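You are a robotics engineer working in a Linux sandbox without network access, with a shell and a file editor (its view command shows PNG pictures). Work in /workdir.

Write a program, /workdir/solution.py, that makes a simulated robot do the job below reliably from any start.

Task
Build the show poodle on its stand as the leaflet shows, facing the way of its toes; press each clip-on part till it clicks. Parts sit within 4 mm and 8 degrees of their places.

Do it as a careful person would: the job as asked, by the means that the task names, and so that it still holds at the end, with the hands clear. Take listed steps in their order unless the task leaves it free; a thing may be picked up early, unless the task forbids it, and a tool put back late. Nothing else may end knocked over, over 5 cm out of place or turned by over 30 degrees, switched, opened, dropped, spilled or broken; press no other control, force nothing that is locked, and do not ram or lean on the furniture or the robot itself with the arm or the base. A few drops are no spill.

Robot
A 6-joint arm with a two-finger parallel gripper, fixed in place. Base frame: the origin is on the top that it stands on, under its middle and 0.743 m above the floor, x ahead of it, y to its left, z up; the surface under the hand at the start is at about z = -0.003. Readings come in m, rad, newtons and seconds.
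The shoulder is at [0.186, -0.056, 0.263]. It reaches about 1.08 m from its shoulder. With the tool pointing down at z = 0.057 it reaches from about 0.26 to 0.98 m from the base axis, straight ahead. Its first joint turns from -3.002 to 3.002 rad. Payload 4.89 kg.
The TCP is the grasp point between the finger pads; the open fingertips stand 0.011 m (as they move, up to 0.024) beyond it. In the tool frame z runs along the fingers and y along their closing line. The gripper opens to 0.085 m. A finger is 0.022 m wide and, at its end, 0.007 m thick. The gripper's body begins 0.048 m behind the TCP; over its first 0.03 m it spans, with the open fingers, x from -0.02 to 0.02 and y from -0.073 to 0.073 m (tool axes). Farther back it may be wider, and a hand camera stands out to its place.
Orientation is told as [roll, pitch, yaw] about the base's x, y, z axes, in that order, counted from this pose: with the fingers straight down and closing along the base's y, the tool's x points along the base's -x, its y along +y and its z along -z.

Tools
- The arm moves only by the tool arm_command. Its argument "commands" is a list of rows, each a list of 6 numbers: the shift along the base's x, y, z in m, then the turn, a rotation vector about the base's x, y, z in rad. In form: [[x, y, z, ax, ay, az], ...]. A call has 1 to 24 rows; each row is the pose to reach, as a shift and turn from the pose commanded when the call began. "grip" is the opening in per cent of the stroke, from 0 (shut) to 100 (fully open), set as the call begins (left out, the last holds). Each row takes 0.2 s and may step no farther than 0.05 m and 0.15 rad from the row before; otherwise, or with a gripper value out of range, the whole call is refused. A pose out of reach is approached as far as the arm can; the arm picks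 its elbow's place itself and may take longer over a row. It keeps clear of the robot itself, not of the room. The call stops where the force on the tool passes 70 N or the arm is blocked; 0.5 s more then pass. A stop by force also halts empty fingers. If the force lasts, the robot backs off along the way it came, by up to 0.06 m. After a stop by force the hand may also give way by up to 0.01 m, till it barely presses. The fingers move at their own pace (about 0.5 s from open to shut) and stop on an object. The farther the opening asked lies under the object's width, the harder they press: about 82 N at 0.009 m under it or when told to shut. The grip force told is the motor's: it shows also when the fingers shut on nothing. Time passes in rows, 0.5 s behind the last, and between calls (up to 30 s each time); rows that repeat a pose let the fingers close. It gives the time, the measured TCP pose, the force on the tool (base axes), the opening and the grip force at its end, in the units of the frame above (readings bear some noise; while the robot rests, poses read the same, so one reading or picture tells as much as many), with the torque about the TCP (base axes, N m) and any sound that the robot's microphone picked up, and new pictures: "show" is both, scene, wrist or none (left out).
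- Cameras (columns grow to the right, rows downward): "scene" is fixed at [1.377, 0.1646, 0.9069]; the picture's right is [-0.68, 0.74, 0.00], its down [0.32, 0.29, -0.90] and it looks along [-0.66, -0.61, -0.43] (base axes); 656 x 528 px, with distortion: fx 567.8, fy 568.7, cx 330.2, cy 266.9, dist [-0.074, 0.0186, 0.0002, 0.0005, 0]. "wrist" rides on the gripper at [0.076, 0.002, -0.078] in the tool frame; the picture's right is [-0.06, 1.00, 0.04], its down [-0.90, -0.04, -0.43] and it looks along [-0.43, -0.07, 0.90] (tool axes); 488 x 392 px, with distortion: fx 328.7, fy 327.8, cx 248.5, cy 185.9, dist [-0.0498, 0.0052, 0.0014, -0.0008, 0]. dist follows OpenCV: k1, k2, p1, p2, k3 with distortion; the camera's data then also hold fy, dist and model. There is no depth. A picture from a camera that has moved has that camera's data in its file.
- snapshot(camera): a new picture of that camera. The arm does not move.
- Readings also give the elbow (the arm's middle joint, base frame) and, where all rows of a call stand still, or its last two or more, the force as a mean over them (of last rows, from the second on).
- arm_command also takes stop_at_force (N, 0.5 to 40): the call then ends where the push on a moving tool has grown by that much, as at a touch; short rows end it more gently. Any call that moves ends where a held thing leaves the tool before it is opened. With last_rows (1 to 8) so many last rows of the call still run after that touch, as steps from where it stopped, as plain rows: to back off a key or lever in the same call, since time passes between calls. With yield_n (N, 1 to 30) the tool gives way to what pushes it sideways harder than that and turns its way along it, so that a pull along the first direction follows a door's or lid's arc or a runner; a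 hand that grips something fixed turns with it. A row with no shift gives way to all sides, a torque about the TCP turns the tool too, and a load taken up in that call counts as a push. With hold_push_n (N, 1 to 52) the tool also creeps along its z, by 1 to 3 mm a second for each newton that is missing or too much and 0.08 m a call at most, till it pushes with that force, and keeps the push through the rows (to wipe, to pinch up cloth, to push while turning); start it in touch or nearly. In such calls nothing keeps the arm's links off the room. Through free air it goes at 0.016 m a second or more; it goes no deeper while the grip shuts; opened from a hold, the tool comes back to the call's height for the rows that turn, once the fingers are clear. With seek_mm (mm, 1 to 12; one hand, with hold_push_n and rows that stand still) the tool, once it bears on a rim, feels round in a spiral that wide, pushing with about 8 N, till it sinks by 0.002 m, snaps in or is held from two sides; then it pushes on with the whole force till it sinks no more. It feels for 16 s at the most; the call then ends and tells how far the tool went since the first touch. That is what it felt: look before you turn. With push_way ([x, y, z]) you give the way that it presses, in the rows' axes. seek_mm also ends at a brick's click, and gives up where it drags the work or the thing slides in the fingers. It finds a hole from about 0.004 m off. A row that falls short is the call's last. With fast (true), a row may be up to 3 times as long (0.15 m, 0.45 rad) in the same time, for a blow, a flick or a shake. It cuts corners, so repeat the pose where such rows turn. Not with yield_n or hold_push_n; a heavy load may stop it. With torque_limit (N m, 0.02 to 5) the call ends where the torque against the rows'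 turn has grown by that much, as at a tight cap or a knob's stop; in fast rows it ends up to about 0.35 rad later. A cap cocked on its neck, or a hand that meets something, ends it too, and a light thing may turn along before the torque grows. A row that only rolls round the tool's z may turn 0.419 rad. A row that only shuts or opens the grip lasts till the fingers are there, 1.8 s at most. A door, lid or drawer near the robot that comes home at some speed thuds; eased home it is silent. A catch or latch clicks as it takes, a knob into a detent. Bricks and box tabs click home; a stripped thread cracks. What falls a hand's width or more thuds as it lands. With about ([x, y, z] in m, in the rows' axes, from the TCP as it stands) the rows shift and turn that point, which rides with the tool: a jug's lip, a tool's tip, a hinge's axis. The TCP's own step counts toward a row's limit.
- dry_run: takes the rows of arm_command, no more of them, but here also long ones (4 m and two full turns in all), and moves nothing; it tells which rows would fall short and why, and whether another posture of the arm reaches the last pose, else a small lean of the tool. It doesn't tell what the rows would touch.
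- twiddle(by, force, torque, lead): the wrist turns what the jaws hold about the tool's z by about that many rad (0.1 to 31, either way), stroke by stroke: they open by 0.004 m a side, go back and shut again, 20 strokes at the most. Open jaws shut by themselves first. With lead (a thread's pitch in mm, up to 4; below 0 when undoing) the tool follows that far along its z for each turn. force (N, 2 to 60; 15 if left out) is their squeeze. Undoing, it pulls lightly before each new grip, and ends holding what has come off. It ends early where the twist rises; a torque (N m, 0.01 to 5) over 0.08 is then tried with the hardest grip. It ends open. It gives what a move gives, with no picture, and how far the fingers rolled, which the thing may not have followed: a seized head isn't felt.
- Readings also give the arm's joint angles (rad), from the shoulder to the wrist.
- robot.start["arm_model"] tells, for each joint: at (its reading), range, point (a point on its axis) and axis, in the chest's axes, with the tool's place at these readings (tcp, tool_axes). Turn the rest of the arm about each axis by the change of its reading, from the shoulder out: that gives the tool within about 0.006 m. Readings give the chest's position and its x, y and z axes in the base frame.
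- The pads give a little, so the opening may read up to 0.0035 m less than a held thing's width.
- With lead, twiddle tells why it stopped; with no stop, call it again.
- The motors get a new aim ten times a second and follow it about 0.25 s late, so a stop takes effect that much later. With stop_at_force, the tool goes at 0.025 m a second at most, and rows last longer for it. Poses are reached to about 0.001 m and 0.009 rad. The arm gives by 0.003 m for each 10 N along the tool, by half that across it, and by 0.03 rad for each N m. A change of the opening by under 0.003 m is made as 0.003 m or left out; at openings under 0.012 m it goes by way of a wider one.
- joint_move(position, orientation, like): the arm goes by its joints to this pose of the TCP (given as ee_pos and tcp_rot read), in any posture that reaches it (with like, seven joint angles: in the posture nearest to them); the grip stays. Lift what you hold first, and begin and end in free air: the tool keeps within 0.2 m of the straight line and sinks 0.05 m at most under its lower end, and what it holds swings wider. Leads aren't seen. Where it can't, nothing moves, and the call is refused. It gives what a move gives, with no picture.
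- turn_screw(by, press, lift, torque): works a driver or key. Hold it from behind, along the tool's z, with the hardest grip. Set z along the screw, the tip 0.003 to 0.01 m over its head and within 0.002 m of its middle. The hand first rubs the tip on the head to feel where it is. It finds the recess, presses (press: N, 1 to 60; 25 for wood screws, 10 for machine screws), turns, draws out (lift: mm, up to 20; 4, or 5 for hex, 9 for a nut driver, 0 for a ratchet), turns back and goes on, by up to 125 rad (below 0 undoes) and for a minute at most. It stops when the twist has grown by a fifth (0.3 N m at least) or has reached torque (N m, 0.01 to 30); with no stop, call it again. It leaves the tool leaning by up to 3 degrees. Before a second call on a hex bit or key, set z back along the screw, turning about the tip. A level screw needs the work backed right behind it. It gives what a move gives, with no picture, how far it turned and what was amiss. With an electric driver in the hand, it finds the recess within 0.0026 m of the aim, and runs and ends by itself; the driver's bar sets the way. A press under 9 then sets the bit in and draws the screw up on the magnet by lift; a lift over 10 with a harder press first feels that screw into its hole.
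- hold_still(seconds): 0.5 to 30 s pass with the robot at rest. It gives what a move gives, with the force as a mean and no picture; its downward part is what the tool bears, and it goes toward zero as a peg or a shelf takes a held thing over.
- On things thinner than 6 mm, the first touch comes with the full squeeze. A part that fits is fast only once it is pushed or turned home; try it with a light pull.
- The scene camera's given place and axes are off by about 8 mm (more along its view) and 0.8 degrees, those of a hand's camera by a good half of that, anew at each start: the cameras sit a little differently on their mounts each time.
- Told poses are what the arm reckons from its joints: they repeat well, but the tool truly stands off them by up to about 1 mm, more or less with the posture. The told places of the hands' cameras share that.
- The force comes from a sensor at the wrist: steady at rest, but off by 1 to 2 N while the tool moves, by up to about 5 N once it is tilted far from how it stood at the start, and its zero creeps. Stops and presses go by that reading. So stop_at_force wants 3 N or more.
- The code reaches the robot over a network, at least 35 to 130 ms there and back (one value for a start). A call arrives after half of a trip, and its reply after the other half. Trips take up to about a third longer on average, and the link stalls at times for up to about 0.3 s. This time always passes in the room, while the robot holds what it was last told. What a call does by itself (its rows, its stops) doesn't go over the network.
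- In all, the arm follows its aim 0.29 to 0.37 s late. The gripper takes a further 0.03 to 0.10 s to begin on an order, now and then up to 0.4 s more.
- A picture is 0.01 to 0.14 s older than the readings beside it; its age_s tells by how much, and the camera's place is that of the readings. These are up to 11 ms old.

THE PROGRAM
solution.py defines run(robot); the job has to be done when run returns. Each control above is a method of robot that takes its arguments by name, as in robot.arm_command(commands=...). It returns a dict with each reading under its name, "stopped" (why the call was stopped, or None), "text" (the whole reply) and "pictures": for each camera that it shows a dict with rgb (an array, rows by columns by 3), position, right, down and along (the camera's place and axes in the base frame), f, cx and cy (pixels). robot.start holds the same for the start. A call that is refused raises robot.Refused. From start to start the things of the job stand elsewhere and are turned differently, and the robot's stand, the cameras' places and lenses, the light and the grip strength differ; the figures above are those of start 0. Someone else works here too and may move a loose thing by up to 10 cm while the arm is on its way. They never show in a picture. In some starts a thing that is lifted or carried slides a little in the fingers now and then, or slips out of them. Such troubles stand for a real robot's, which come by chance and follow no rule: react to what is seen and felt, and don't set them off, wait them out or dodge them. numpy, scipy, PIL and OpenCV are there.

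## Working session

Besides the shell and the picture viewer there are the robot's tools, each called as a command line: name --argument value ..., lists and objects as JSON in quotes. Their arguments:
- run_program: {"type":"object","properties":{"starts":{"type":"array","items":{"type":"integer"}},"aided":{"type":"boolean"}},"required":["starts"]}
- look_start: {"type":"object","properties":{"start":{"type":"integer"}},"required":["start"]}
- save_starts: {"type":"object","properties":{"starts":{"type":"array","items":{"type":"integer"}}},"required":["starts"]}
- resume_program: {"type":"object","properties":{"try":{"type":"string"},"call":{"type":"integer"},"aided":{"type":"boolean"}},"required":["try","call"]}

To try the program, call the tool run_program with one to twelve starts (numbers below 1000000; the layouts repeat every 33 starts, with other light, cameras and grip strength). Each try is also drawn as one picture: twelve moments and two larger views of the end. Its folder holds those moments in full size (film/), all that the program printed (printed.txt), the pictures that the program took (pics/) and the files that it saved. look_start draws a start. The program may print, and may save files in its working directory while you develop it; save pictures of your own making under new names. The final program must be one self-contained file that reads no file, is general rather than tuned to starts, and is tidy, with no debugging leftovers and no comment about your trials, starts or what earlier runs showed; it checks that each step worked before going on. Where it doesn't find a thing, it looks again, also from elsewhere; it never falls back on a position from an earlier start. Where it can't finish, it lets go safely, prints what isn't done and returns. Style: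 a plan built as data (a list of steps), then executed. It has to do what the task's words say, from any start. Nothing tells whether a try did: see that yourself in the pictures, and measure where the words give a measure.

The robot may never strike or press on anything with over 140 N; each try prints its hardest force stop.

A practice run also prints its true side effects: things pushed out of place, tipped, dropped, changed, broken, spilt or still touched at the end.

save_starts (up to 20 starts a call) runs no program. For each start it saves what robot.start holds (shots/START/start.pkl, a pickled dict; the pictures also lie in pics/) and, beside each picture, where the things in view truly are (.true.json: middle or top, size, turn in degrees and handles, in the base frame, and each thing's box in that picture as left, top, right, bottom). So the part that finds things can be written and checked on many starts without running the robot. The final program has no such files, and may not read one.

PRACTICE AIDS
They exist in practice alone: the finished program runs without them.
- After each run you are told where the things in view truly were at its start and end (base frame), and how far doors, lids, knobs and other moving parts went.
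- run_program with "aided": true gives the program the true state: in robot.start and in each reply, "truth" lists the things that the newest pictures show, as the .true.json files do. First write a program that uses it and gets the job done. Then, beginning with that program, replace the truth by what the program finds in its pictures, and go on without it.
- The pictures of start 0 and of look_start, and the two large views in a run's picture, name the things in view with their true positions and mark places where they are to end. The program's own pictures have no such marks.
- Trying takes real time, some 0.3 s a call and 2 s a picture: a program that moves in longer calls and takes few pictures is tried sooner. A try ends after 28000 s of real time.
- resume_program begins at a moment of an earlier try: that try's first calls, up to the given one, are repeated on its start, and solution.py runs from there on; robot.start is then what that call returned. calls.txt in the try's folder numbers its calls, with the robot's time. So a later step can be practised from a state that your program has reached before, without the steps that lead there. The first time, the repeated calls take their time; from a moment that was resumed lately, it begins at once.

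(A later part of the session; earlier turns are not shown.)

run_program --starts '[3015,3016,3017,3018,3019,3020,3021,3022,3023,3024,3025,3026]'

```text
start 3015: the program ran to its end; ended at 1869 s after 1176 calls; force stops 0; side effects: none; picture: runs/046_start3015/film.png
truly, at the start (base frame, m): poodle stand middle [0.315, -0.573, 0.031], turned 107.0 degrees; ankle cuff middle [0.35, -0.747, 0.013], turned 145.0 degrees; ankle cuff middle [0.321, -0.862, 0.013], turned 90.0 degrees; ankle cuff middle [0.315, -0.79, 0.013], turned 93.0 degrees; ankle cuff middle [0.305, -0.734, 0.013], turned 144.0 degrees; poodle body middle [0.465, -0.801, 0.052], turned -130.0 degrees; poodle neck middle [0.406, -0.212, 0.02], turned 153.0 degrees; mane ring middle [0.499, -0.218, 0.011], turned -5.0 degrees; model collar middle [0.487, -0.306, 0.005], turned -149.0 degrees; foreleg middle [0.218, -0.759, 0.011], turned -28.0 degrees; foreleg middle [0.239, -0.844, 0.01], turned 12.0 degrees; hind leg middle [0.171, -0.824, 0.006], turned 54.0 degrees; hind leg middle [0.201, -0.935, 0.01], turned -169.0 degrees; poodle head middle [0.382, -0.319, 0.024], turned -70.0 degrees; poodle ear middle [0.213, -0.288, 0.004], turned -177.0 degrees; poodle ear middle [0.29, -0.234, 0.011], turned 40.0 degrees
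truly, at the end (base frame, m): poodle stand middle [0.315, -0.573, 0.031], turned 107.0 degrees; ankle cuff middle [0.346, -0.618, 0.036], turned 152.0 degrees; ankle cuff middle [0.317, -0.518, 0.036], turned 56.0 degrees; ankle cuff middle [0.284, -0.528, 0.036], turned 103.0 degrees; ankle cuff middle [0.314, -0.628, 0.036], turned -140.0 degrees; poodle body middle [0.314, -0.571, 0.164], turned 107.0 degrees; mane ring middle [0.299, -0.519, 0.174], turned -8.0 degrees; model collar middle [0.298, -0.519, 0.19], turned 0.0 degrees; foreleg middle [0.283, -0.528, 0.085], turned -42.0 degrees; foreleg middle [0.316, -0.518, 0.085], turned 47.0 degrees; hind leg middle [0.313, -0.628, 0.085], turned -2.0 degrees; hind leg middle [0.346, -0.619, 0.085], turned 49.0 degrees; poodle head middle [0.295, -0.505, 0.228], turned 106.0 degrees; poodle ear middle [0.266, -0.529, 0.225], turned -166.0 degrees; poodle ear middle [0.332, -0.51, 0.225], turned -125.0 degrees; topknot middle [0.299, -0.519, 0.255], turned -23.0 degrees
The poodle is built, and every clip-on part has clicked.

start 3016: the program ran to its end; ended at 2060 s after 1196 calls; force stops 0; side effects: none; picture: runs/046_start3016/film.png
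truly, at the start (base frame, m): poodle stand middle [0.576, -0.21, 0.028], turned 116.0 degrees; ankle cuff middle [0.918, -0.483, 0.004], turned -97.0 degrees; ankle cuff middle [0.801, -0.406, 0.011], turned 20.0 degrees; ankle cuff middle [0.763, -0.36, 0.011], turned -108.0 degrees; ankle cuff middle [0.39, 0.06, 0.011], turned 21.0 degrees; poodle body middle [0.854, -0.341, 0.052], turned -59.0 degrees; poodle neck middle [0.569, 0.224, 0.01], turned 59.0 degrees; mane ring middle [0.47, 0.183, 0.008], turned -32.0 degrees; model collar middle [0.464, 0.107, 0.003], turned -100.0 degrees; foreleg middle [0.687, -0.439, 0.007], turned 144.0 degrees; foreleg middle [0.767, -0.531, 0.009], turned 45.0 degrees; hind leg middle [0.658, -0.511, 0.003], turned -103.0 degrees; hind leg middle [0.638, -0.565, 0.003], turned -141.0 degrees; poodle head middle [0.536, 0.037, 0.022], turned -132.0 degrees; poodle ear middle [0.529, -0.095, 0.001], turned -17.0 degrees; poodle ear middle [0.409, -0.012, 0.016], turned -66.0 degrees
truly, at the end (base frame, m): poodle stand middle [0.575, -0.21, 0.028], turned 116.0 degrees; ankle cuff middle [0.568, -0.155, 0.034], turned 138.0 degrees; ankle cuff middle [0.537, -0.17, 0.034], turned 160.0 degrees; ankle cuff middle [0.612, -0.249, 0.034], turned -75.0 degrees; ankle cuff middle [0.582, -0.264, 0.034], turned -73.0 degrees; poodle body middle [0.574, -0.209, 0.16], turned 116.0 degrees; mane ring middle [0.552, -0.161, 0.17], turned -93.0 degrees; model collar middle [0.552, -0.16, 0.185], turned -104.0 degrees; foreleg middle [0.537, -0.171, 0.082], turned 118.0 degrees; foreleg middle [0.568, -0.156, 0.082], turned -27.0 degrees; hind leg middle [0.582, -0.264, 0.082], turned -114.0 degrees; hind leg middle [0.613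, -0.249, 0.082], turned 143.0 degrees; poodle head middle [0.545, -0.147, 0.223], turned 116.0 degrees; poodle ear middle [0.582, -0.146, 0.22], turned 101.0 degrees; poodle ear middle [0.521, -0.176, 0.22], turned -85.0 degrees; topknot middle [0.551, -0.161, 0.25], turned 65.0 degrees
The poodle is built, and every clip-on part has clicked.

start 3017: the program ran to its end; ended at 1660 s after 684 calls; force stops 0; side effects: none; picture: runs/046_start3017/film.png
truly, at the start (base frame, m): poodle stand middle [0.462, -0.512, 0.035], turned -2.0 degrees; ankle cuff middle [0.545, -0.834, 0.016], turned -33.0 degrees; ankle cuff middle [0.472, -0.848, 0.016], turned -179.0 degrees; ankle cuff middle [0.406, -0.849, 0.016], turned -180.0 degrees; ankle cuff middle [0.326, -0.845, 0.016], turned -42.0 degrees; poodle body middle [0.481, -0.701, 0.064], turned 12.0 degrees; poodle neck middle [0.411, -0.256, 0.023], turned 4.0 degrees; mane ring middle [0.619, -0.248, 0.013], turned -59.0 degrees; model collar middle [0.618, -0.315, 0.007], turned -167.0 degrees; foreleg middle [0.292, -0.808, 0.032], turned 130.0 degrees; foreleg middle [0.284, -0.908, 0.003], turned -12.0 degrees; hind leg middle [0.247, -0.903, 0.007], turned 143.0 degrees; hind leg middle [0.265, -0.841, 0.007], turned 128.0 degrees; poodle head middle [0.501, -0.307, 0.028], turned 128.0 degrees; poodle ear middle [0.328, -0.211, 0.005], turned 54.0 degrees; poodle ear middle [0.424, -0.297, 0.021], turned -157.0 degrees
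truly, at the end (base frame, m): poodle stand middle [0.462, -0.512, 0.035], turned -2.0 degrees; ankle cuff middle [0.52, -0.533, 0.041], turned 92.0 degrees; ankle cuff middle [0.521, -0.495, 0.041], turned 140.0 degrees; ankle cuff middle [0.405, -0.49, 0.041], turned -174.0 degrees; ankle cuff middle [0.403, -0.528, 0.041], turned 44.0 degrees; poodle body middle [0.474, -0.703, 0.064], turned 5.0 degrees; poodle neck middle [0.411, -0.256, 0.023], turned 4.0 degrees; mane ring middle [0.619, -0.248, 0.013], turned -59.0 degrees; model collar middle [0.618, -0.315, 0.007], turned -167.0 degrees; foreleg middle [0.521, -0.495, 0.095], turned 125.0 degrees; foreleg middle [0.24, -0.943, 0.003], turned -52.0 degrees; hind leg middle [0.403, -0.529, 0.095], turned 48.0 degrees; hind leg middle [0.405, -0.491, 0.095], turned 95.0 degrees; poodle head middle [0.501, -0.307, 0.028], turned 128.0 degrees; poodle ear middle [0.328, -0.211, 0.005], turned 54.0 degrees; poodle ear middle [0.424, -0.297, 0.021], turned -157.0 degrees
Not done: foreleg: there is no way to take it; still to be fitted: foreleg, body, neck, mane ring, collar, head, ear, ear, topknot, tail, pompom

start 3018: the program ran to its end; ended at 1785 s after 1127 calls; force stops 0; side effects: none; picture: runs/046_start3018/film.png
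truly, at the start (base frame, m): poodle stand middle [0.412, -0.495, 0.036], turned 108.0 degrees; ankle cuff middle [0.431, -0.775, 0.019], turned 1.0 degrees; ankle cuff middle [0.428, -0.694, 0.019], turned 26.0 degrees; ankle cuff middle [0.46, -0.638, 0.019], turned 125.0 degrees; poodle body middle [0.546, -0.835, 0.057], turned 121.0 degrees; poodle neck middle [0.364, -0.278, 0.026], turned -123.0 degrees; mane ring middle [0.571, -0.177, 0.016], turned 11.0 degrees; model collar middle [0.547, -0.265, 0.011], turned -114.0 degrees; foreleg middle [0.345, -0.765, 0.041], turned 81.0 degrees; foreleg middle [0.248, -0.798, 0.008], turned 54.0 degrees; hind leg middle [0.26, -0.763, 0.011], turned 167.0 degrees; hind leg middle [0.337, -0.85, 0.019], turned -55.0 degrees; poodle head middle [0.446, -0.314, 0.03], turned 44.0 degrees; poodle ear middle [0.322, -0.174, 0.01], turned 80.0 degrees; poodle ear middle [0.444, -0.195, 0.017], turned 35.0 degrees; topknot middle [0.65, -0.276, 0.012], turned -117.0 degrees
truly, at the end (base frame, m): poodle stand middle [0.412, -0.494, 0.036], turned 107.0 degrees; ankle cuff middle [0.412, -0.44, 0.042], turned 63.0 degrees; ankle cuff middle [0.381, -0.45, 0.042], turned -32.0 degrees; ankle cuff middle [0.412, -0.548, 0.042], turned 73.0 degrees; ankle cuff middle [0.444, -0.538, 0.042], turned -174.0 degrees; poodle body middle [0.412, -0.493, 0.167], turned 108.0 degrees; poodle neck middle [0.396, -0.443, 0.186], turned -144.0 degrees; mane ring middle [0.395, -0.442, 0.176], turned -52.0 degrees; model collar middle [0.395, -0.444, 0.192], turned -137.0 degrees; foreleg middle [0.381, -0.45, 0.09], turned 46.0 degrees; foreleg middle [0.413, -0.44, 0.09], turned 75.0 degrees; hind leg middle [0.412, -0.548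, 0.09], turned -123.0 degrees; hind leg middle [0.444, -0.538, 0.09], turned -180.0 degrees; poodle head middle [0.392, -0.428, 0.23], turned 107.0 degrees; poodle ear middle [0.428, -0.433, 0.226], turned -179.0 degrees; topknot middle [0.396, -0.442, 0.256], turned -150.0 degrees
The poodle is built, and every clip-on part has clicked.

start 3019: the program ran to its end; ended at 2003 s after 1164 calls; force stops 0; side effects: none; picture: runs/046_start3019/film.png
truly, at the start (base frame, m): poodle stand middle [0.637, -0.018, 0.033], turned -144.0 degrees; ankle cuff middle [0.896, -0.25, 0.015], turned 72.0 degrees; ankle cuff middle [0.966, -0.294, 0.007], turned -135.0 degrees; ankle cuff middle [0.791, -0.174, 0.015], turned 47.0 degrees; ankle cuff middle [0.717, -0.158, 0.015], turned -173.0 degrees; poodle body middle [0.867, -0.086, 0.055], turned -104.0 degrees; poodle neck middle [0.395, 0.189, 0.022], turned 54.0 degrees; mane ring middle [0.408, 0.29, 0.012], turned 68.0 degrees; model collar middle [0.481, 0.285, 0.007], turned 75.0 degrees; foreleg middle [0.747, -0.363, 0.003], turned 105.0 degrees; foreleg middle [0.679, -0.223, 0.011], turned 132.0 degrees; hind leg middle [0.842, -0.3, 0.015], turned 70.0 degrees; hind leg middle [0.72, -0.273, 0.016], turned -84.0 degrees; poodle head middle [0.474, 0.205, 0.027], turned -77.0 degrees; poodle ear middle [0.468, 0.004, 0.005], turned 99.0 degrees; poodle ear middle [0.493, 0.078, 0.013], turned 42.0 degrees
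truly, at the end (base frame, m): poodle stand middle [0.635, -0.017, 0.033], turned -143.0 degrees; ankle cuff middle [0.602, -0.064, 0.039], turned 96.0 degrees; ankle cuff middle [0.581, -0.035, 0.039], turned -137.0 degrees; ankle cuff middle [0.668, 0.031, 0.039], turned 0.0 degrees; ankle cuff middle [0.69, 0.002, 0.039], turned -156.0 degrees; poodle body middle [0.634, -0.018, 0.173], turned -144.0 degrees; poodle neck middle [0.588, -0.051, 0.193], turned 67.0 degrees; mane ring middle [0.588, -0.051, 0.183], turned -76.0 degrees; model collar middle [0.587, -0.051, 0.2], turned 27.0 degrees; foreleg middle [0.58, -0.035, 0.091], turned 39.0 degrees; foreleg middle [0.602, -0.064, 0.091], turned 15.0 degrees; hind leg middle [0.668, 0.03, 0.091], turned 15.0 degrees; hind leg middle [0.69, 0.002, 0.091], turned -45.0 degrees; poodle head middle [0.575, -0.06, 0.24], turned -145.0 degrees; poodle ear middle [0.609, -0.08, 0.236], turned 116.0 degrees; poodle ear middle [0.568, -0.022, 0.237], turned 142.0 degrees
The poodle is built, and every clip-on part has clicked.

start 3020: the program ran to its end; ended at 2218 s after 1388 calls; force stops 0; side effects: none; picture: runs/046_start3020/film.png
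truly, at the start (base frame, m): poodle stand middle [0.347, -0.54, 0.034], turned 23.0 degrees; ankle cuff middle [0.255, -0.885, 0.017], turned 27.0 degrees; ankle cuff middle [0.223, -0.826, 0.017], turned 94.0 degrees; ankle cuff middle [0.302, -0.773, 0.017], turned -5.0 degrees; ankle cuff middle [0.317, -0.73, 0.017], turned -115.0 degrees; poodle body middle [0.374, -0.918, 0.055], turned -86.0 degrees; poodle neck middle [0.315, -0.24, 0.023], turned 25.0 degrees; mane ring middle [0.586, -0.245, 0.006], turned -64.0 degrees; model collar middle [0.349, -0.157, 0.008], turned 0.0 degrees; foreleg middle [0.185, -0.852, 0.039], turned -50.0 degrees; foreleg middle [0.115, -0.746, 0.005], turned -44.0 degrees; hind leg middle [0.174, -0.889, 0.039], turned 118.0 degrees; hind leg middle [0.075, -0.825, 0.009], turned -58.0 degrees; poodle head middle [0.401, -0.254, 0.028], turned -117.0 degrees; poodle ear middle [0.274, -0.384, 0.007], turned 179.0 degrees; poodle ear middle [0.333, -0.194, 0.021], turned 172.0 degrees
truly, at the end (base frame, m): poodle stand middle [0.347, -0.539, 0.034], turned 24.0 degrees; ankle cuff middle [0.402, -0.534, 0.04], turned 127.0 degrees; ankle cuff middle [0.388, -0.502, 0.04], turned 158.0 degrees; ankle cuff middle [0.305, -0.577, 0.04], turned -44.0 degrees; poodle body middle [0.348, -0.539, 0.169], turned 24.0 degrees; mane ring middle [0.399, -0.517, 0.179], turned -53.0 degrees; model collar middle [0.398, -0.517, 0.194], turned -29.0 degrees; foreleg middle [0.388, -0.502, 0.089], turned 25.0 degrees; foreleg middle [0.402, -0.534, 0.089], turned 98.0 degrees; poodle head middle [0.412, -0.511, 0.233], turned 26.0 degrees; poodle ear middle [0.413, -0.549, 0.229], turned 124.0 degrees; poodle ear middle [0.383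, -0.486, 0.231], turned -78.0 degrees; topknot middle [0.398, -0.518, 0.261], turned 146.0 degrees; poodle tail middle [0.454, -0.304, 0.009], turned 156.0 degrees; tail pompon middle [0.452, -0.18, 0.015], turned 88.0 degrees; pink ribbon drawer middle [-0.374, -0.896, 0.293], slid to 0.0 (shut 0.0, open 0.117)
truly, parts that move: pink ribbon drawer slides from 0 (shut) to 117 (open) mm: 0 at the start, 0 to 0 on the way, 0 at the end
Not done: no tail was found; still to be fitted: tail, pompom

start 3021: the program ran to its end; ended at 2042 s after 1214 calls; force stops 0; side effects: none; picture: runs/046_start3021/film.png
truly, at the start (base frame, m): poodle stand middle [0.545, -0.324, 0.032], turned -68.0 degrees; ankle cuff middle [0.704, -0.617, 0.014], turned 105.0 degrees; ankle cuff middle [0.681, -0.576, 0.014], turned 93.0 degrees; ankle cuff middle [0.675, -0.525, 0.014], turned -125.0 degrees; ankle cuff middle [0.634, -0.45, 0.014], turned 5.0 degrees; poodle body middle [0.784, -0.472, 0.054], turned -160.0 degrees; poodle neck middle [0.48, -0.118, 0.021], turned -169.0 degrees; mane ring middle [0.665, 0.087, 0.006], turned 124.0 degrees; model collar middle [0.508, 0.047, 0.005], turned -152.0 degrees; foreleg middle [0.617, -0.559, 0.01], turned -164.0 degrees; foreleg middle [0.643, -0.642, 0.01], turned -8.0 degrees; hind leg middle [0.552, -0.6, 0.011], turned -148.0 degrees; hind leg middle [0.6, -0.51, 0.014], turned 60.0 degrees; poodle head middle [0.516, -0.052, 0.025], turned 140.0 degrees; poodle ear middle [0.665, -0.077, 0.012], turned 122.0 degrees; poodle ear middle [0.439, -0.012, 0.012], turned 168.0 degrees
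truly, at the end (base frame, m): poodle stand middle [0.545, -0.324, 0.032], turned -68.0 degrees; ankle cuff middle [0.549, -0.381, 0.038], turned 89.0 degrees; ankle cuff middle [0.582, -0.368, 0.038], turned -133.0 degrees; ankle cuff middle [0.507, -0.28, 0.038], turned 4.0 degrees; ankle cuff middle [0.541, -0.266, 0.038], turned -47.0 degrees; poodle body middle [0.546, -0.325, 0.172], turned -67.0 degrees; mane ring middle [0.568, -0.379, 0.183], turned 45.0 degrees; model collar middle [0.567, -0.378, 0.199], turned 164.0 degrees; foreleg middle [0.549, -0.382, 0.089], turned 99.0 degrees; foreleg middle [0.583, -0.368, 0.089], turned 78.0 degrees; hind leg middle [0.508, -0.279, 0.089], turned 120.0 degrees; hind leg middle [0.541, -0.266, 0.089], turned -52.0 degrees; poodle head middle [0.574, -0.392, 0.24], turned -66.0 degrees; poodle ear middle [0.534, -0.392, 0.236], turned 60.0 degrees; poodle ear middle [0.6, -0.362, 0.236], turned -87.0 degrees; topknot middle [0.567, -0.377, 0.268], turned 45.0 degrees
The poodle is built, and every clip-on part has clicked.

start 3022: the program ran to its end; ended at 2150 s after 1328 calls; force stops 0; side effects: none; picture: runs/046_start3022/film.png
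truly, at the start (base frame, m): poodle stand middle [0.345, -0.526, 0.031], turned 66.0 degrees; ankle cuff middle [0.416, -0.713, 0.014], turned -97.0 degrees; ankle cuff middle [0.335, -0.799, 0.014], turned 94.0 degrees; ankle cuff middle [0.353, -0.87, 0.014], turned -167.0 degrees; ankle cuff middle [0.367, -0.703, 0.014], turned -130.0 degrees; poodle body middle [0.497, -0.865, 0.051], turned 147.0 degrees; poodle neck middle [0.481, -0.18, 0.02], turned -15.0 degrees; mane ring middle [0.584, -0.231, 0.003], turned 176.0 degrees; model collar middle [0.447, -0.121, 0.006], turned -34.0 degrees; foreleg middle [0.201, -0.844, 0.002], turned 142.0 degrees; foreleg middle [0.273, -0.694, 0.01], turned -105.0 degrees; hind leg middle [0.259, -0.867, 0.013], turned -143.0 degrees; hind leg middle [0.208, -0.786, 0.006], turned -147.0 degrees; poodle head middle [0.413, -0.267, 0.025], turned -117.0 degrees; poodle ear middle [0.294, -0.356, 0.005], turned -88.0 degrees; poodle ear middle [0.401, -0.202, 0.011], turned -61.0 degrees
truly, at the end (base frame, m): poodle stand middle [0.345, -0.526, 0.031], turned 66.0 degrees; ankle cuff middle [0.34, -0.58, 0.036], turned -103.0 degrees; ankle cuff middle [0.35, -0.471, 0.036], turned 102.0 degrees; ankle cuff middle [0.381, -0.485, 0.036], turned -121.0 degrees; ankle cuff middle [0.308, -0.566, 0.036], turned -122.0 degrees; poodle body middle [0.345, -0.524, 0.162], turned 67.0 degrees; mane ring middle [0.366, -0.475, 0.172], turned 76.0 degrees; model collar middle [0.366, -0.475, 0.187], turned -109.0 degrees; foreleg middle [0.35, -0.472, 0.085], turned -93.0 degrees; foreleg middle [0.381, -0.485, 0.085], turned 170.0 degrees; hind leg middle [0.308, -0.566, 0.085], turned -8.0 degrees; hind leg middle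 [0.339, -0.58, 0.085], turned -6.0 degrees; poodle head middle [0.372, -0.461, 0.225], turned 66.0 degrees; poodle ear middle [0.397, -0.489, 0.222], turned 170.0 degrees; poodle ear middle [0.335, -0.462, 0.222], turned -56.0 degrees; topknot middle [0.367, -0.475, 0.252], turned -14.0 degrees
Not done: no tail was found; still to be fitted: tail, pompom

start 3023: the program ran to its end; ended at 1690 s after 1299 calls; force stops 0; side effects: none; picture: runs/046_start3023/film.png
truly, at the start (base frame, m): poodle stand middle [0.253, -0.53, 0.039], turned 80.0 degrees; ankle cuff middle [0.199, -0.824, 0.02], turned 73.0 degrees; ankle cuff middle [0.247, -0.954, 0.012], turned 33.0 degrees; ankle cuff middle [0.291, -0.375, 0.02], turned -68.0 degrees; ankle cuff middle [0.292, -0.691, 0.02], turned -14.0 degrees; poodle body middle [0.367, -0.814, 0.065], turned 107.0 degrees; poodle neck middle [0.305, -0.268, 0.028], turned 66.0 degrees; mane ring middle [0.292, -0.21, 0.017], turned -62.0 degrees; model collar middle [0.271, -0.309, 0.012], turned 157.0 degrees; foreleg middle [0.157, -0.676, 0.016], turned 169.0 degrees; foreleg middle [-0.018, -0.824, 0.008], turned -107.0 degrees; hind leg middle [0.123, -0.869, 0.02], turned 143.0 degrees; hind leg middle [0.182, -0.752, 0.02], turned -136.0 degrees; poodle head middle [0.388, -0.276, 0.032], turned -52.0 degrees; poodle ear middle [0.061, -0.269, 0.01], turned 139.0 degrees; poodle ear middle [0.409, -0.198, 0.018], turned -117.0 degrees
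truly, at the end (base frame, m): poodle stand middle [0.254, -0.529, 0.039], turned 79.0 degrees; ankle cuff middle [0.246, -0.47, 0.045], turned 115.0 degrees; ankle cuff middle [0.282, -0.477, 0.045], turned -60.0 degrees; ankle cuff middle [0.225, -0.581, 0.045], turned -125.0 degrees; ankle cuff middle [0.261, -0.587, 0.045], turned 44.0 degrees; poodle body middle [0.367, -0.814, 0.065], turned 107.0 degrees; poodle neck middle [0.305, -0.268, 0.028], turned 66.0 degrees; mane ring middle [0.292, -0.21, 0.017], turned -62.0 degrees; model collar middle [0.271, -0.309, 0.012], turned 157.0 degrees; foreleg middle [0.155, -0.675, 0.016], turned 165.0 degrees; foreleg middle [-0.169, -0.802, 0.008], turned -127.0 degrees; hind leg middle [0.261, -0.587, 0.098], turned -172.0 degrees; hind leg middle [0.225, -0.581, 0.098], turned 38.0 degrees; poodle head middle [0.388, -0.276, 0.032], turned -52.0 degrees; poodle ear middle [0.061, -0.269, 0.01], turned 139.0 degrees; poodle ear middle [0.406, -0.197, 0.018], turned 171.0 degrees
Not done: foreleg: there is no place to put it down; still to be fitted: foreleg, foreleg, body, neck, mane ring, collar, head, ear, ear, topknot, tail, pompom

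start 3024: the program ran to its end; ended at 1888 s after 1097 calls; force stops 0; side effects: none; picture: runs/046_start3024/film.png
truly, at the start (base frame, m): poodle stand middle [0.335, -0.521, 0.029], turned 92.0 degrees; ankle cuff middle [0.303, -0.92, 0.012], turned -92.0 degrees; ankle cuff middle [0.307, -0.823, 0.012], turned -38.0 degrees; ankle cuff middle [0.348, -0.258, 0.012], turned 66.0 degrees; ankle cuff middle [0.336, -0.775, 0.012], turned -53.0 degrees; poodle body middle [0.469, -0.874, 0.049], turned -139.0 degrees; poodle neck middle [0.447, -0.185, 0.019], turned 28.0 degrees; mane ring middle [0.533, -0.237, 0.009], turned -128.0 degrees; model collar middle [0.541, -0.293, 0.004], turned 152.0 degrees; foreleg middle [0.152, -0.851, 0.001], turned -157.0 degrees; foreleg middle [0.318, -0.654, 0.001], turned -5.0 degrees; hind leg middle [0.26, -0.88, 0.033], turned 75.0 degrees; hind leg middle [0.252, -0.806, 0.015], turned -124.0 degrees; poodle head middle [0.425, -0.337, 0.023], turned 105.0 degrees; poodle ear middle [0.307, -0.202, 0.003], turned 179.0 degrees; poodle ear middle [0.476, -0.248, 0.01], turned -120.0 degrees
truly, at the end (base frame, m): poodle stand middle [0.334, -0.518, 0.029], turned 93.0 degrees; ankle cuff middle [0.348, -0.466, 0.034], turned 152.0 degrees; ankle cuff middle [0.315, -0.468, 0.034], turned 128.0 degrees; ankle cuff middle [0.32, -0.569, 0.034], turned 85.0 degrees; ankle cuff middle [0.353, -0.567, 0.034], turned -100.0 degrees; poodle body middle [0.334, -0.517, 0.158], turned 93.0 degrees; mane ring middle [0.332, -0.465, 0.168], turned -102.0 degrees; model collar middle [0.332, -0.466, 0.183], turned 136.0 degrees; foreleg middle [0.348, -0.466, 0.082], turned 162.0 degrees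; hind leg middle [0.353, -0.568, 0.082], turned -110.0 degrees; poodle head middle [0.331, -0.45, 0.22], turned 94.0 degrees; poodle ear middle [0.298, -0.467, 0.217], turned 133.0 degrees; poodle ear middle [0.365, -0.462, 0.217], turned -146.0 degrees; topknot middle [0.332, -0.465, 0.247], turned -130.0 degrees; poodle tail middle [0.338, -0.581, 0.179], turned 160.0 degrees; tail pompon middle [0.338, -0.581, 0.203], turned -23.0 degrees
The poodle is built, and every clip-on part has clicked.

start 3025: the program ran to its end; ended at 1918 s after 1165 calls; force stops 1, the hardest at 70 N; side effects: none; picture: runs/046_start3025/film.png
truly, at the start (base frame, m): poodle stand middle [0.439, -0.431, 0.028], turned 110.0 degrees; ankle cuff middle [0.464, -0.85, 0.003], turned 15.0 degrees; ankle cuff middle [0.587, -0.562, 0.013], turned 32.0 degrees; ankle cuff middle [0.483, -0.671, 0.011], turned -15.0 degrees; ankle cuff middle [0.503, -0.604, 0.011], turned 40.0 degrees; poodle body middle [0.623, -0.666, 0.048], turned -176.0 degrees; poodle neck middle [0.556, -0.17, 0.017], turned -12.0 degrees; mane ring middle [0.488, -0.06, 0.008], turned -158.0 degrees; model collar middle [0.501, -0.145, 0.003], turned -64.0 degrees; foreleg middle [0.318, -0.819, -0.001], turned -63.0 degrees; foreleg middle [0.407, -0.621, 0.007], turned 61.0 degrees; hind leg middle [0.455, -0.787, 0.032], turned 116.0 degrees; hind leg middle [0.32, -0.766, 0.003], turned -79.0 degrees; poodle head middle [0.441, -0.182, 0.021], turned 148.0 degrees; poodle ear middle [0.368, -0.305, 0.001], turned -8.0 degrees; poodle ear middle [0.332, -0.231, 0.009], turned 60.0 degrees
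truly, at the end (base frame, m): poodle stand middle [0.439, -0.431, 0.028], turned 110.0 degrees; ankle cuff middle [0.437, -0.377, 0.033], turned -31.0 degrees; ankle cuff middle [0.405, -0.389, 0.033], turned 68.0 degrees; ankle cuff middle [0.473, -0.474, 0.033], turned 34.0 degrees; ankle cuff middle [0.441, -0.485, 0.033], turned -17.0 degrees; poodle body middle [0.439, -0.43, 0.159], turned 110.0 degrees; poodle neck middle [0.42, -0.381, 0.178], turned -44.0 degrees; mane ring middle [0.421, -0.382, 0.168], turned 179.0 degrees; model collar middle [0.42, -0.381, 0.184], turned -61.0 degrees; foreleg middle [0.405, -0.389, 0.081], turned 26.0 degrees; foreleg middle [0.437, -0.377, 0.081], turned 66.0 degrees; hind leg middle [0.441, -0.486, 0.081], turned 154.0 degrees; hind leg middle [0.473, -0.474, 0.081], turned 60.0 degrees; poodle head middle [0.416, -0.366, 0.222], turned 107.0 degrees; poodle ear middle [0.453, -0.371, 0.219], turned 161.0 degrees; poodle ear middle [0.388, -0.391, 0.219], turned 3.0 degrees
The poodle is built, and every clip-on part has clicked.

start 3026: the program ran to its end; ended at 2155 s after 1216 calls; force stops 0; side effects: none; picture: runs/046_start3026/film.png
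truly, at the start (base frame, m): poodle stand middle [0.409, -0.459, 0.04], turned 88.0 degrees; ankle cuff middle [0.514, -0.86, 0.014], turned 171.0 degrees; ankle cuff middle [0.334, -0.268, 0.022], turned 46.0 degrees; ankle cuff middle [0.448, -0.685, 0.022], turned 40.0 degrees; ankle cuff middle [0.48, -0.717, 0.022], turned 171.0 degrees; poodle body middle [0.554, -0.716, 0.065], turned -73.0 degrees; poodle neck middle [0.426, -0.051, 0.029], turned 44.0 degrees; mane ring middle [0.543, -0.068, 0.014], turned -116.0 degrees; model collar middle [0.334, -0.125, 0.013], turned -105.0 degrees; foreleg middle [0.235, -0.736, 0.01], turned -173.0 degrees; foreleg middle [0.401, -0.788, 0.018], turned -32.0 degrees; hind leg middle [0.372, -0.643, 0.022], turned -90.0 degrees; hind leg middle [0.341, -0.816, 0.013], turned -15.0 degrees; poodle head middle [0.414, -0.176, 0.033], turned -161.0 degrees; poodle ear middle [0.226, -0.191, 0.012], turned -14.0 degrees; poodle ear middle [0.308, -0.221, 0.019], turned 145.0 degrees
truly, at the end (base frame, m): poodle stand middle [0.408, -0.458, 0.04], turned 88.0 degrees; ankle cuff middle [0.427, -0.404, 0.046], turned 76.0 degrees; ankle cuff middle [0.388, -0.512, 0.046], turned 11.0 degrees; ankle cuff middle [0.424, -0.514, 0.046], turned 60.0 degrees; ankle cuff middle [0.392, -0.402, 0.046], turned 170.0 degrees; poodle body middle [0.408, -0.457, 0.18], turned 88.0 degrees; mane ring middle [0.409, -0.399, 0.191], turned 135.0 degrees; model collar middle [0.409, -0.4, 0.207], turned -148.0 degrees; foreleg middle [0.392, -0.402, 0.097], turned -141.0 degrees; foreleg middle [0.428, -0.404, 0.097], turned 179.0 degrees; hind leg middle [0.388, -0.512, 0.097], turned -12.0 degrees; hind leg middle [0.424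, -0.514, 0.097], turned -114.0 degrees; poodle head middle [0.411, -0.384, 0.247], turned 86.0 degrees; poodle ear middle [0.446, -0.402, 0.244], turned 148.0 degrees; poodle ear middle [0.374, -0.397, 0.244], turned 135.0 degrees; topknot middle [0.41, -0.4, 0.276], turned -128.0 degrees
The poodle is built, and every clip-on part has clicked.
```

```bash
cd /workdir && cat src/00_head.py src/15_parts.py src/50_survey.py
```

```text
"""Builds the show poodle on its stand, as its leaflet shows.

The hand camera surveys the bench and is calibrated on what it sees. Parts are found by fitting
the outlines of their shapes to the pictures. A part that lies is first stood up on a free spot;
then it is taken from above, measured in the hand, set on its pin and pressed home.
"""
import itertools
from collections import namedtuple
from contextlib import suppress
from functools import cached_property

import cv2
import numpy as np
from scipy import ndimage
from scipy.spatial import ConvexHull, cKDTree
from scipy.spatial.transform import Rotation

MM = 0.001
EX, EY, EZ = np.eye(3)
TOOL_DOWN = np.diag([-1.0, 1.0, -1.0])


class Trouble(Exception):
    """Something did not work out; it may be tried again."""


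class Lost(Exception):
    """Something that the job needs is nowhere to be seen."""


def best_first(entries):
    """Tuples that begin with a score, sorted."""
    return sorted(entries, key=lambda entry: -entry[0])


# ---------------------------------------------------------------------------------- geometry

def unit(v):
    v = np.asarray(v, float)
    return v / np.maximum(length(v), 1e-12)[..., None]


def length(v):
    return np.sqrt(np.einsum("...i,...i", v, v))


def turn(rotvec):
    return Rotation.from_rotvec(rotvec).as_matrix()


def rotvec_of(matrix):
    return Rotation.from_matrix(matrix).as_rotvec()


def heading(angle):
    return np.array([np.cos(angle), np.sin(angle), 0.0])


def bearing(v):
    return float(np.arctan2(v[1], v[0]))


def angle_between(a, b):
    return float(np.arccos(np.clip(unit(a) @ unit(b), -1, 1)))


def swing(a, b):
    """The shortest rotation that takes direction a to direction b."""
    axis = np.cross(a, b)
    if length(axis) < 1e-9:
        axis = np.cross(a, EX if abs(unit(a)[0]) < 0.9 else EY)
    return turn(unit(axis) * angle_between(a, b))


class Pose:
    """A rigid transform."""

    def __init__(self, p=(0, 0, 0), R=None):
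        self.p = np.array(p, float)
        self.R = np.eye(3) if R is None else np.array(R, float)

    def __matmul__(self, other):
        return Pose(self.p + self.R @ other.p, self.R @ other.R)

    def __call__(self, points):
        return np.asarray(points) @ self.R.T + self.p

    def inverse(self):
        return Pose(-self.R.T @ self.p, self.R.T)

    def shifted(self, shift):
        return Pose(self.p + shift, self.R)

    def matches(self, other):
        return length(self.p - other.p) < 1e-5 and np.abs(self.R - other.R).max() < 1e-5

    def towards(self, other, share):
        return Pose(self.p + share * (other.p - self.p), turn(share * rotvec_of(other.R @ self.R.T)) @ self.R)


class Kind:
    """A sort of part: upright, its axis is z and its underside lies at z = 0.

    grip: height (mm) at which it is taken; aside: how far (mm) off the pads' middle; leans: angles
    (degrees) of its axis in its ways of resting; clips: whether it clicks; reversible: whether it is
    alike at both ends. Where it is not round, jaws: closing directions (degrees); tumbles: its ways
    of lying after a fall, as lean and bearing (degrees) of its upper side, to be mirrored in y.
    """

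    def __init__(self, name, pieces, grip=0, leans=(0,), aside=0, clips=False, reversible=False, jaws=None, tumbles=()):
        self.name, self.pieces, self.grip, self.aside = name, pieces, grip * MM, aside * MM
        self.leans, self.clips, self.reversible, self.jaws, self.tumbles = leans, clips, reversible, jaws, tumbles
        self.colour = pieces[0].colour
        self.soft = self.colour == "yellow"
        self.bead = self.soft and not reversible  # its outline hardly tells where its bore is
        self.rights_itself = bool(tumbles) or 180 in leans  # when it is let go leaning
        self.points = np.vstack([piece.points for piece in pieces])
        self.centre = (self.points.min(0) + self.points.max(0)) / 2
        self.radius = length(self.points - self.centre).max()

    @cached_property
    def cloud(self):
        """Points all over the surface, a few mm apart."""
        points, spacing = [], max(2.5 * MM, self.radius / 30)
        for piece in self.pieces:
            if piece.facing is None:
                for a, b, c in piece.points[ConvexHull(piece.points).simplices]:
                    shares = np.linspace(0, 1, int(max(length(b - a), length(c - a), length(c - b)) * 1.5 / spacing) + 2)
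                    u, v = (grid.reshape(-1, 1) for grid in np.meshgrid(shares, shares))
                    points.append(a + u * (b - a) + u * v * (c - b))
        points = np.vstack(points)
        return points[np.unique((points / spacing).round(), axis=0, return_index=True)[1]]


def stand_pieces():
    pieces = [joined([lathe([(3.2, 15), (15, 15)], "plate", (x, y, 0)) for x in (-89.6, 89.6) for y in (-39.7, 39.7)])]
    for x, y in FEET:
        pieces += [lathe([(15, 12), (19.6, 13.8), (30, 9.8), (32.5, 9)], "pink", (x, y, 0)), pin(3, 32.5, 82, at=(x, y, 0))]
        pieces += [ball(5.35, 5.35, 19.3, "pink", at=(x + ahead, y + aside, 0), rings=7)
                   for ahead, aside in ((15.6, 0), (12.8, 7), (12.8, -7))]
    return pieces


def body_pieces():
    sections = [(-83.5, 7, 6, 38), (-80, 15.3, 12.7, 37.5), (-72, 23.5, 19.8, 36.3), (-58, 27.3, 22, 36),
                (-40, 25.8, 20.4, 37.1), (-20, 22.7, 17.6, 38.2), (0, 24.3, 19.9, 36.3), (20, 27.3, 22.5, 34.4),
                (40, 28.6, 23.7, 34.2), (58, 28.3, 23.7, 35), (72, 24.4, 21.2, 35.8), (80, 18, 15, 36.6),
                (85.1, 9.7, 7.5, 37)]
    angles = np.arange(32) * np.pi / 16
    rings = [np.c_[np.full(32, x), wide * np.cos(angles), z + high * np.sin(angles)] for x, wide, high, z in sections]
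    return ([Piece(np.vstack(rings[a:b + 1]), "pink") for a, b in ((6, 12), (5, 6), (4, 5), (0, 4))]
            + [lathe([(0, 10.8), (30, 10.8)], "pink", (x, y, 0)) for x, y in FEET]
            + [lathe([(45, 15), (57.5, 15)], "pink", (58, 0, 0)), pin(3.9, 57.5, 115.5, "post", (58, 0, 0)),
               lathe([(45, 8), (57.5, 8)], "pink", (-68, 0, 0)), pin(2.6, 57.5, 70.5, "post", (-68, 0, 0))])


def head_pieces():
    return [lathe([(0, 14.4), (8.7, 21), (20, 23), (32, 20.2), (39.8, 13.2)], "pink"),
            lathe([(10, 13.4), (52.2, 8.55)], "pink", (0, 0, 15.4), EX), block((-5, 5), (-41, 41), (0, 2.6), "pink"),
            pin(2.6, 39.8, 52), pin(2.6, 2.6, 20.6, at=(0, 36, 0)), pin(2.6, 2.6, 20.6, at=(0, -36, 0)),
            ball(4, 4, 18.4, "steel", at=(53.2, 0, 0), rings=7)]


def leg_pieces(thigh):
    return [lathe(thigh, "pink"), lathe([(0, 8.6), thigh[0]], "pink"), pin(3.6, 62, 74.4, "pink"), mouth(3.4, 0, -1)]


def ring_pieces(outside, bore, height):
    return [outside, mouth(bore, height, 1), mouth(bore, 0, -1)]


FEET = ((-55, 18), (-55, -18), (55, 18), (55, -18))
STAND = Kind("stand", stand_pieces(), jaws=())
CUFF = Kind("ankle cuff", ring_pieces(ball(16.9, 18.3, 14, "yellow", 0, 28), 3.3, 28), 14, (0, 90), reversible=True)
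HIND_LEG = Kind("hind leg", leg_pieces([(27.2, 8.6), (43.5, 15.25), (54.2, 16.6), (62.2, 13.9)]), 50, (0, 82), clips=True)
FORELEG = Kind("foreleg", leg_pieces([(26.4, 8.6), (58.2, 11), (62.1, 10.6)]), 50, (0, 88), clips=True)
BODY = Kind("body", body_pieces(), 36, jaws=(90, -90), tumbles=[(103, 90)])
NECK = Kind("neck", ring_pieces(lathe([(0, 11), (42, 11)], "pink"), 4.35, 42), 25, (0, 90), reversible=True)
MANE = Kind("mane ring", ring_pieces(ball(29.15, 16.75, 11, "yellow", 0, 22), 11.5, 22), 11, reversible=True)
COLLAR = Kind("collar", ring_pieces(lathe([(0, 16.55), (11, 16.55)], "red"), 11.5, 11), 7, (0, 90), reversible=True)
HEAD = Kind("head", head_pieces(), 20, clips=True, jaws=(63, -63, 117, -117),
            tumbles=[(134, 120), (134, 57), (103, 34), (65, 15)])
EAR = Kind("ear", [ball(12.1, 21.9, 16.4, "yellow", 0), mouth(3, 0, -1)], 18, (0, 88), aside=4, clips=True)
TOPKNOT = Kind("topknot", [ball(21.4, 16.1, 12, "yellow", 0), mouth(3, 0, -1)], 12, (0, 180), clips=True)
TAIL = Kind("tail", [lathe([(0, 7.05), (19.7, 6.6), (36, 5.1)], "pink"), pin(2.6, 36, 47), mouth(3, 0, -1)], 21, (0, 91),
            clips=True)
POMPOM = Kind("pompom", [ball(14.6, 14.2, 10.65, "yellow", 0), mouth(3, 0, -1)], 10.65, (0, 180), clips=True)


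class Thing:
    """A part of some kind, at a pose and in the kit's size."""

    def __init__(self, kind, pose, scale=1.0):
        self.kind, self.pose, self.scale = kind, pose, scale
        self.pieces = kind.pieces

    def at(self, pose):
        return Thing(self.kind, pose, self.scale)

    def world(self, points):
        return self.pose(np.asarray(points) * self.scale)

    def local(self, points):
        return self.pose.inverse()(points) / self.scale

    @property
    def centre(self):
        return self.world(self.kind.centre)

    @property
    def axis(self):
        return self.pose.R[:, 2]

    @property
    def cloud(self):
        return self.world(self.kind.cloud)

    def nudge(self, shift, rotvec=(0, 0, 0), growth=0.0):
        centre, R = self.centre + shift, turn(rotvec) @ self.pose.R
        self.scale += growth
        self.pose = Pose(centre - R @ self.kind.centre * self.scale, R)

    def squash(self, way, width):
        """Flattens the outline along `way`, as fingers that are `width` apart do to a soft part."""
        way = self.pose.R.T @ way
        share = np.clip(1 - width / (np.ptp(self.kind.points @ way) * self.scale), 0, 0.12)
        self.pieces = [Piece((piece.points - share * np.outer((piece.points - self.kind.centre) @ way, way)) / MM,
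                             piece.colour, piece.facing) for piece in self.kind.pieces]

    def shows_in(self, view):
        return bool(view.holds(view.project(self.world(self.kind.points[::8]))).any())

    def overlaps(self, other, eye):
        a, b = self.centre - eye, other.centre - eye
        return angle_between(a, b) < 1.2 * (self.kind.radius / length(a) + other.kind.radius / length(b))

    def contains(self, points, margin=0.0):
        local = self.local(points)
        inside = np.zeros(len(local), bool)
        for piece in self.pieces:
            near = length(local - piece.centre) < piece.radius + margin
            if piece.facing is None and near.any():
                inside[near] |= (local[near] @ piece.planes[:, :3].T + piece.planes[:, 3]).max(1) < margin
        return inside


class Group(Thing):
    """Several things as one, in the frame of the first."""

    def __init__(self, members):
        first = members[0]
        pieces = [Piece(first.local(thing.world(piece.points)) / MM, piece.colour)
                  for thing in members for piece in thing.pieces if piece.facing is None]
        super().__init__(Kind("group", pieces), first.pose, first.scale)
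        self.members = members

    def take_along(self):
        """Moves the members to where the group now is."""
        before = self.members[0].pose
        change = Pose(self.pose.p, turn(rotvec_of(self.pose.R @ before.R.T))) @ Pose(-before.p)
        for thing in self.members:
            thing.pose = change @ thing.pose


# ------------------------------------------------------------------------------------ looking

class Lookout:
    """Keeps the room's account of things true, by looking with the hand camera."""

    HEIGHT = 0.36  # the TCP stays above this till the things on the bench are known

    def __init__(self, arm, room):
        self.arm, self.room = arm, room

    def from_above(self, target, offset):
        """A picture of the target from high up, as near to this offset from it as the arm gets."""
        for share in np.linspace(0, 0.8, 9):
            place = target + offset - self.arm.linkage.base * [1, 1, 0]
            sight = (share * (place - 0.55 * unit(place)) - offset) * [1, 1, 0] - (self.HEIGHT + 0.08) * EZ
            tool = self.arm.eye_pose(target, length(sight), bearing(sight), angle_between(sight, -EZ))
            if self.arm.travel(tool.shifted(EZ * max(self.HEIGHT - tool.p[2], 0)), STROKE):
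                return [self.arm.picture()]
        return []

    def overview(self):
        """Finds the mats; gives their middles and pictures of the bench from high up."""
        arm, scene = self.arm, Camera()
        views = [View(arm.robot.start["pictures"]["scene"], scene)]
        arm.rise(self.HEIGHT + 0.04)
        ahead = bearing(arm.pose.p)
        for swivel in (0, 0.6, -0.6, 1.2, -1.2, 0):
            middles = spot_mats(views)
            if middles:
                views = self.tour(middles)
                middles = spot_mats(views)
                if middles:
                    return middles, views
            else:
                views += self.from_above(0.7 * heading(ahead + swivel), -0.3 * heading(ahead + swivel))
                views.append(View(arm.robot.snapshot(camera="scene")["pictures"]["scene"], scene))
        raise Trouble("the mats with the parts were not found")

    def tour(self, middles):
        near, far = middles
        middle, along = (near + far) / 2, unit(far - near)
        front = np.cross(EZ, along) * np.sign(np.cross(EZ, along) @ middle)
        leaflet = middle - 0.22 * front
        stations = [(near, -0.2, 0.05), (near, -0.02, 0.22), (near, 0, -0.08), (near, 0.2, 0.03),
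                    (leaflet - 0.06 * along, -0.06, 0.28), (leaflet, 0, 0.34), (leaflet + 0.06 * along, 0.06, 0.28),
                    (far, -0.2, 0.22), (far, -0.22, -0.02), (far, 0.03, -0.05), (far, 0.14, -0.28)]
        return [view for target, a, b in stations for view in self.from_above(target, a * along + b * front)]

    def survey(self, wanted):
        """Finds leaflet, stand, mats and the wanted parts, and calibrates the hand camera on them."""
        room = self.room
        middles, views = self.overview()
        balance_white(views, middles)
        room.leaflet = find_leaflet(views, room.bench)
        close = self.find_stand(views, (middles[0] + middles[1]) / 2)
        stand = room.built[0]
        room.bench, room.scale = stand.pose.p[2], stand.scale
        room.leaflet = find_leaflet(views, room.bench)
        for view in views + close:
            view.add_screen(room.leaflet)
        room.mats = [Mat(views, middle, room.bench) for middle in middles]
        self.find_parts(wanted, views + close, [Chart(mat.pose.p, 0.33, 2 * MM) for mat in room.mats])
        sure = [thing for thing in room.loose if likeness(thing, best_views(views, thing.centre), room.things) > 0.85]
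        adjust([stand] + sure, views + close, ties(0.01, (1e-3, 1e-3, 0.1)), room.loose, (2.5, 2), calibrate=True)
        room.bench, room.scale = stand.pose.p[2], stand.scale
        room.mats = [Mat(views, middle, room.bench) for middle in middles]
        self.note_pegs(views + close, stand.centre, np.inf)

    def find_stand(self, views, middle):
        """Measures the stand from near by, and which way its toes point; gives the new pictures."""
        for _, stand in candidates(STAND, 1.0, views, Chart(middle, 0.3, 2 * MM), self.room.bench)[:4]:
            stand.pose = Pose(stand.pose.p, turn(EZ * bearing(stand.pose.R[:, 0])))
            self.room.built = [stand]
            close = self.arm.look(stand.centre, 0.29, 5, (0.15, 0.45, 0.7), subject=stand)
            adjust([stand], close, LEVEL, reaches=(16, 12, 8, 5, 3), calibrate=True)
            stand = max(stand, stand.at(stand.pose @ Pose(R=turn(np.pi * EZ))), key=lambda guess: agreement(guess, close))
            adjust([stand], close + views, LEVEL, reaches=(4, 2.5, 2), calibrate=True)
            if agreement(stand, close) > 0.7:
                self.room.built = [stand]
                return close
            self.arm.camera.correction = Pose()
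        raise Trouble("the stand was not found")

    def find_parts(self, wanted, views, charts):
        """Adds to the loose parts those of the wanted kinds that the views show on the charts."""
        room, wanted = self.room, list(wanted)
        guesses = [guess for chart in charts for kind in dict.fromkeys(wanted)
                   for guess in candidates(kind, room.scale, views, chart, room.floor(chart.points(0.0)), room.things,
                                           4 + 2 * wanted.count(kind))]
        for score, thing in best_first(guesses):
            if score > 0.7 and thing.kind in wanted and not any(clash(thing, other) for other in room.things):
                wanted.remove(thing.kind)
                room.loose.append(thing)

    def note_pegs(self, views, near, radius):
        """Renews what is known of the mats' pegs round a place; an upright part may hide one."""
        room = self.room
        hidden = [thing.pose.p for thing in room.loose if thing.axis[2] > 0.98 and radius == np.inf]
        feet = np.vstack([mat.pegs(views, room.things) for mat in room.mats] + hidden)
        shown = seen_values(views, room.pegs + Mat.PEG / 2 * EZ, lambda view: view.uncovered(room.things, 8))
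        kept = (length(room.pegs - near) > radius) | (np.nansum(shown, 0) < 2)
        room.pegs = np.vstack([room.pegs[kept], feet[length(feet - near) <= radius]])

    def search(self, kind, places):
        """Looks at one place after another till a further part of this kind turns up; gives what it found."""
        room, before = self.room, len(self.room.loose)
        for place in places:
            place = np.r_[place[:2], room.bench]
            views = self.arm.look(place, 0.33, 3, (0.2, 0.45, 0.7))
            if len(views) > 1:
                self.find_parts([kind], views, [Chart(place, 0.28, 2 * MM)])
            if len(room.loose) > before:
                break
        return room.loose[before:]

    def find_missing(self):
        """Looks round where parts have gone missing."""
        while self.room.missing:
            thing = self.room.missing.pop()
            self.search(thing.kind, [thing.centre])

    def find_any(self, kind):
        """Looks all over the bench for a part of this kind."""
        first, second = (mat.pose.p for mat in self.room.mats)
        aside = 0.35 * np.cross(EZ, second - first)
        places = [first + share * (second - first) + side * aside for side in (0, 1, -1) for share in (0, 0.5, 1, -0.4, 1.4)]
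        return self.search(kind, sorted(places, key=lambda place: length(place - self.arm.pose.p)))

    def identify(self, thing, views):
        """The ways in which a loose part may lie near its known place, as (likeness, thing), the best first."""
        room, kind, others = self.room, thing.kind, self.room.besides(thing)
        chart = Chart(thing.centre, kind.radius + 0.04, 1.5 * MM)
        kept = Thing(kind, thing.pose, room.scale)
        adjust([kept], views, ties(4 * MM, 0.1), others, (8, 5, 3, 2))
        guesses = [(likeness(kept, views, others), kept)]
        guesses += candidates(kind, room.scale, views, chart, room.floor(chart.points(0.0)), others, 2)
        guesses = best_first((score + 0.02 * (guess.axis[2] > 0.9), guess) for score, guess in guesses
                             if not any(clash(guess, other) for other in others))
        if guesses and kind.bead:
            score, best = guesses[0]
            unseen = [(score, turned_to(best, EZ))] if kind is POMPOM else guesses
            return best_first(by_its_bore(best, views, others)) or unseen
        return guesses

    def measure(self, thing):
        """Measures a loose part from near by; gives the pictures, or None if it is no longer there."""
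        room, kind, views = self.room, thing.kind, []
        for count in (2, 2 if kind.bead else 1):
            slants = (0.85, 1.05) if kind.bead and views else (0.35, 0.6, 0.85)
            views += self.arm.look(thing.centre, 0.14 + kind.radius, count, slants, views, thing)
            guesses = self.identify(thing, views) if len(views) > 1 else []
            score, best = guesses[0] if guesses else (0, None)
            rivals = [other + 0.06 for other, guess in guesses if guess.axis @ best.axis < 0.8 and not kind.reversible]
            if score > max([0.8] + rivals) and kind is not POMPOM:
                break
        if score < 0.6:
            room.lose(thing)
            return None
        thing.pose, thing.scale = best.pose, room.scale
        if kind.reversible and thing.axis[2] < 0:
            thing.nudge(np.zeros(3), np.pi * thing.pose.R[:, 0])
        self.note_pegs(views, thing.centre, kind.radius + 0.025)
        return views

    def measure_load(self, view):
        """Finds how the held part sits in the fingers; gives how far it has slid, or infinity if it can't be made out."""
        arm, tool, before = self.arm, self.arm.pose, self.arm.held
        thing, score = None, 0.25
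        swivel, roll = 0.1 if before.kind in (TOPKNOT, POMPOM) else 1.0, 0.05 if before.kind is BODY else 0.01
        stiffness = ties(np.array([3, 0.3, 3]) * MM, swivel * np.array([roll, 0.04, 0.01]), tool.R)
        lever = before.world(before.kind.grip * EZ) - before.centre
        stiffness[:3, 3:] = np.cross(lever, stiffness[:3, :3])
        slips = itertools.product((0, 5, 10, 15, -6), (0, 0.2, -0.2, 0.45, -0.45))
        for slide, pivot in sorted(slips, key=lambda slip: abs(slip[0]) + 30 * abs(slip[1])):
            guess = arm.held
            guess.nudge(slide * MM * unit(tool.R[:, 1] * tool.R[2, 1] - EZ), swivel * pivot * tool.R[:, 1])
            adjust([guess], [view], stiffness, reaches=(12, 10, 8, 5, 3, 2))
            if agreement(guess, [view]) > score + 0.1:
                thing, score = guess, agreement(guess, [view])
            if score > 0.7:
                break
        if thing is None:
            return np.inf
        # One picture hardly tells the range, so a change of it counts only along with a shift that shows.
        shift, sight = thing.centre - before.centre, unit(thing.centre - view.pose.p)
        limit = 1.5 * length(np.cross(shift, sight))
        thing.nudge(sight * (np.clip(shift @ sight, -limit, limit) - shift @ sight))
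        arm.load = thing.at(tool.inverse() @ thing.pose)
        return max(length(thing.centre - before.centre), length(thing.pose.p - before.pose.p))

    def measure_model(self, views, others=()):
        """Follows small shifts of the stand, and turns of the head; False if the stand is not where it was."""
        room = self.room
        model = Group(room.built)
        adjust([model], views, ties((3 * MM, 3 * MM, 0.01 * MM), (1e-5, 1e-5, 0.05)), others, (8, 5, 3, 2))
        if agreement(model, views, others) < 0.5:
            return False
        model.take_along()
        if room.head:
            head, rest = Group(room.head), [*others, *(thing for thing in room.built if thing not in room.head)]
            guesses = [head.at(head.pose @ Pose(R=turn(yaw * EZ))) for yaw in (0, 0.12, -0.12, 0.3, -0.3)]
            for guess in guesses:
                adjust([guess], views, ties((2 * MM, 2 * MM, 0.01 * MM), (1e-5, 1e-5, 0.1)), rest, (8, 5, 3, 2))
            head.pose = max(guesses, key=lambda guess: agreement(guess, views, rest)).pose
            if agreement(head, views, rest) > 0.55:
                head.take_along()
        return True

    def find_model(self):
        """Finds the stand again where it may have been moved."""
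        room, model = self.room, Group(self.room.built)
        views = self.arm.look(model.centre, 0.36, 4, (0.3, 0.6, 0.85))
        guesses = [model] + [model.at(Pose(np.r_[stand.pose.p[:2], room.bench], turn(EZ * bearing(stand.pose.R[:, 0]))))
                             for _, stand in candidates(STAND, room.scale, views, Chart(model.pose.p, 0.3, 2 * MM), room.bench)]
        for guess in guesses:
            adjust([guess], views, ties((0.01, 0.01, 0.01 * MM), (1e-5, 1e-5, 0.3)), reaches=(12, 8, 5, 3, 2))
        best = max(guesses, key=lambda guess: agreement(guess, views))
        if agreement(best, views) < 0.55:
            raise Lost("the stand was not found again")
        model.pose = best.pose
        model.take_along()

    def measure_seated(self, thing, step):
        """Measures a part that should be on the step's pin; False if it is not there."""
        views, guesses, others = [], [(0, thing)], self.room.besides(thing)
        for count in (2, 2):
            views += self.arm.look(thing.centre, 0.14 + thing.kind.radius, count, (0.6, 0.85, 1.1), views, thing)
            self.measure_model(views, [thing])
            for lift in np.arange(0, step.entry + 4, 4):
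                guess = thing.at(self.room.seat(step).shifted(lift * MM * EZ))
                adjust([guess], views, ties(4 * MM, (0.01, 0.01, 0.1)), others, (6, 4, 2.5, 2))
                guesses = best_first(guesses + [(likeness(guess, views, others), guess)])
                if guesses[0][0] > 0.7:
                    thing.pose = guess.pose
                    return True
        score, guess = guesses[0]
        thing.pose = guess.pose
        return score > 0.5
```

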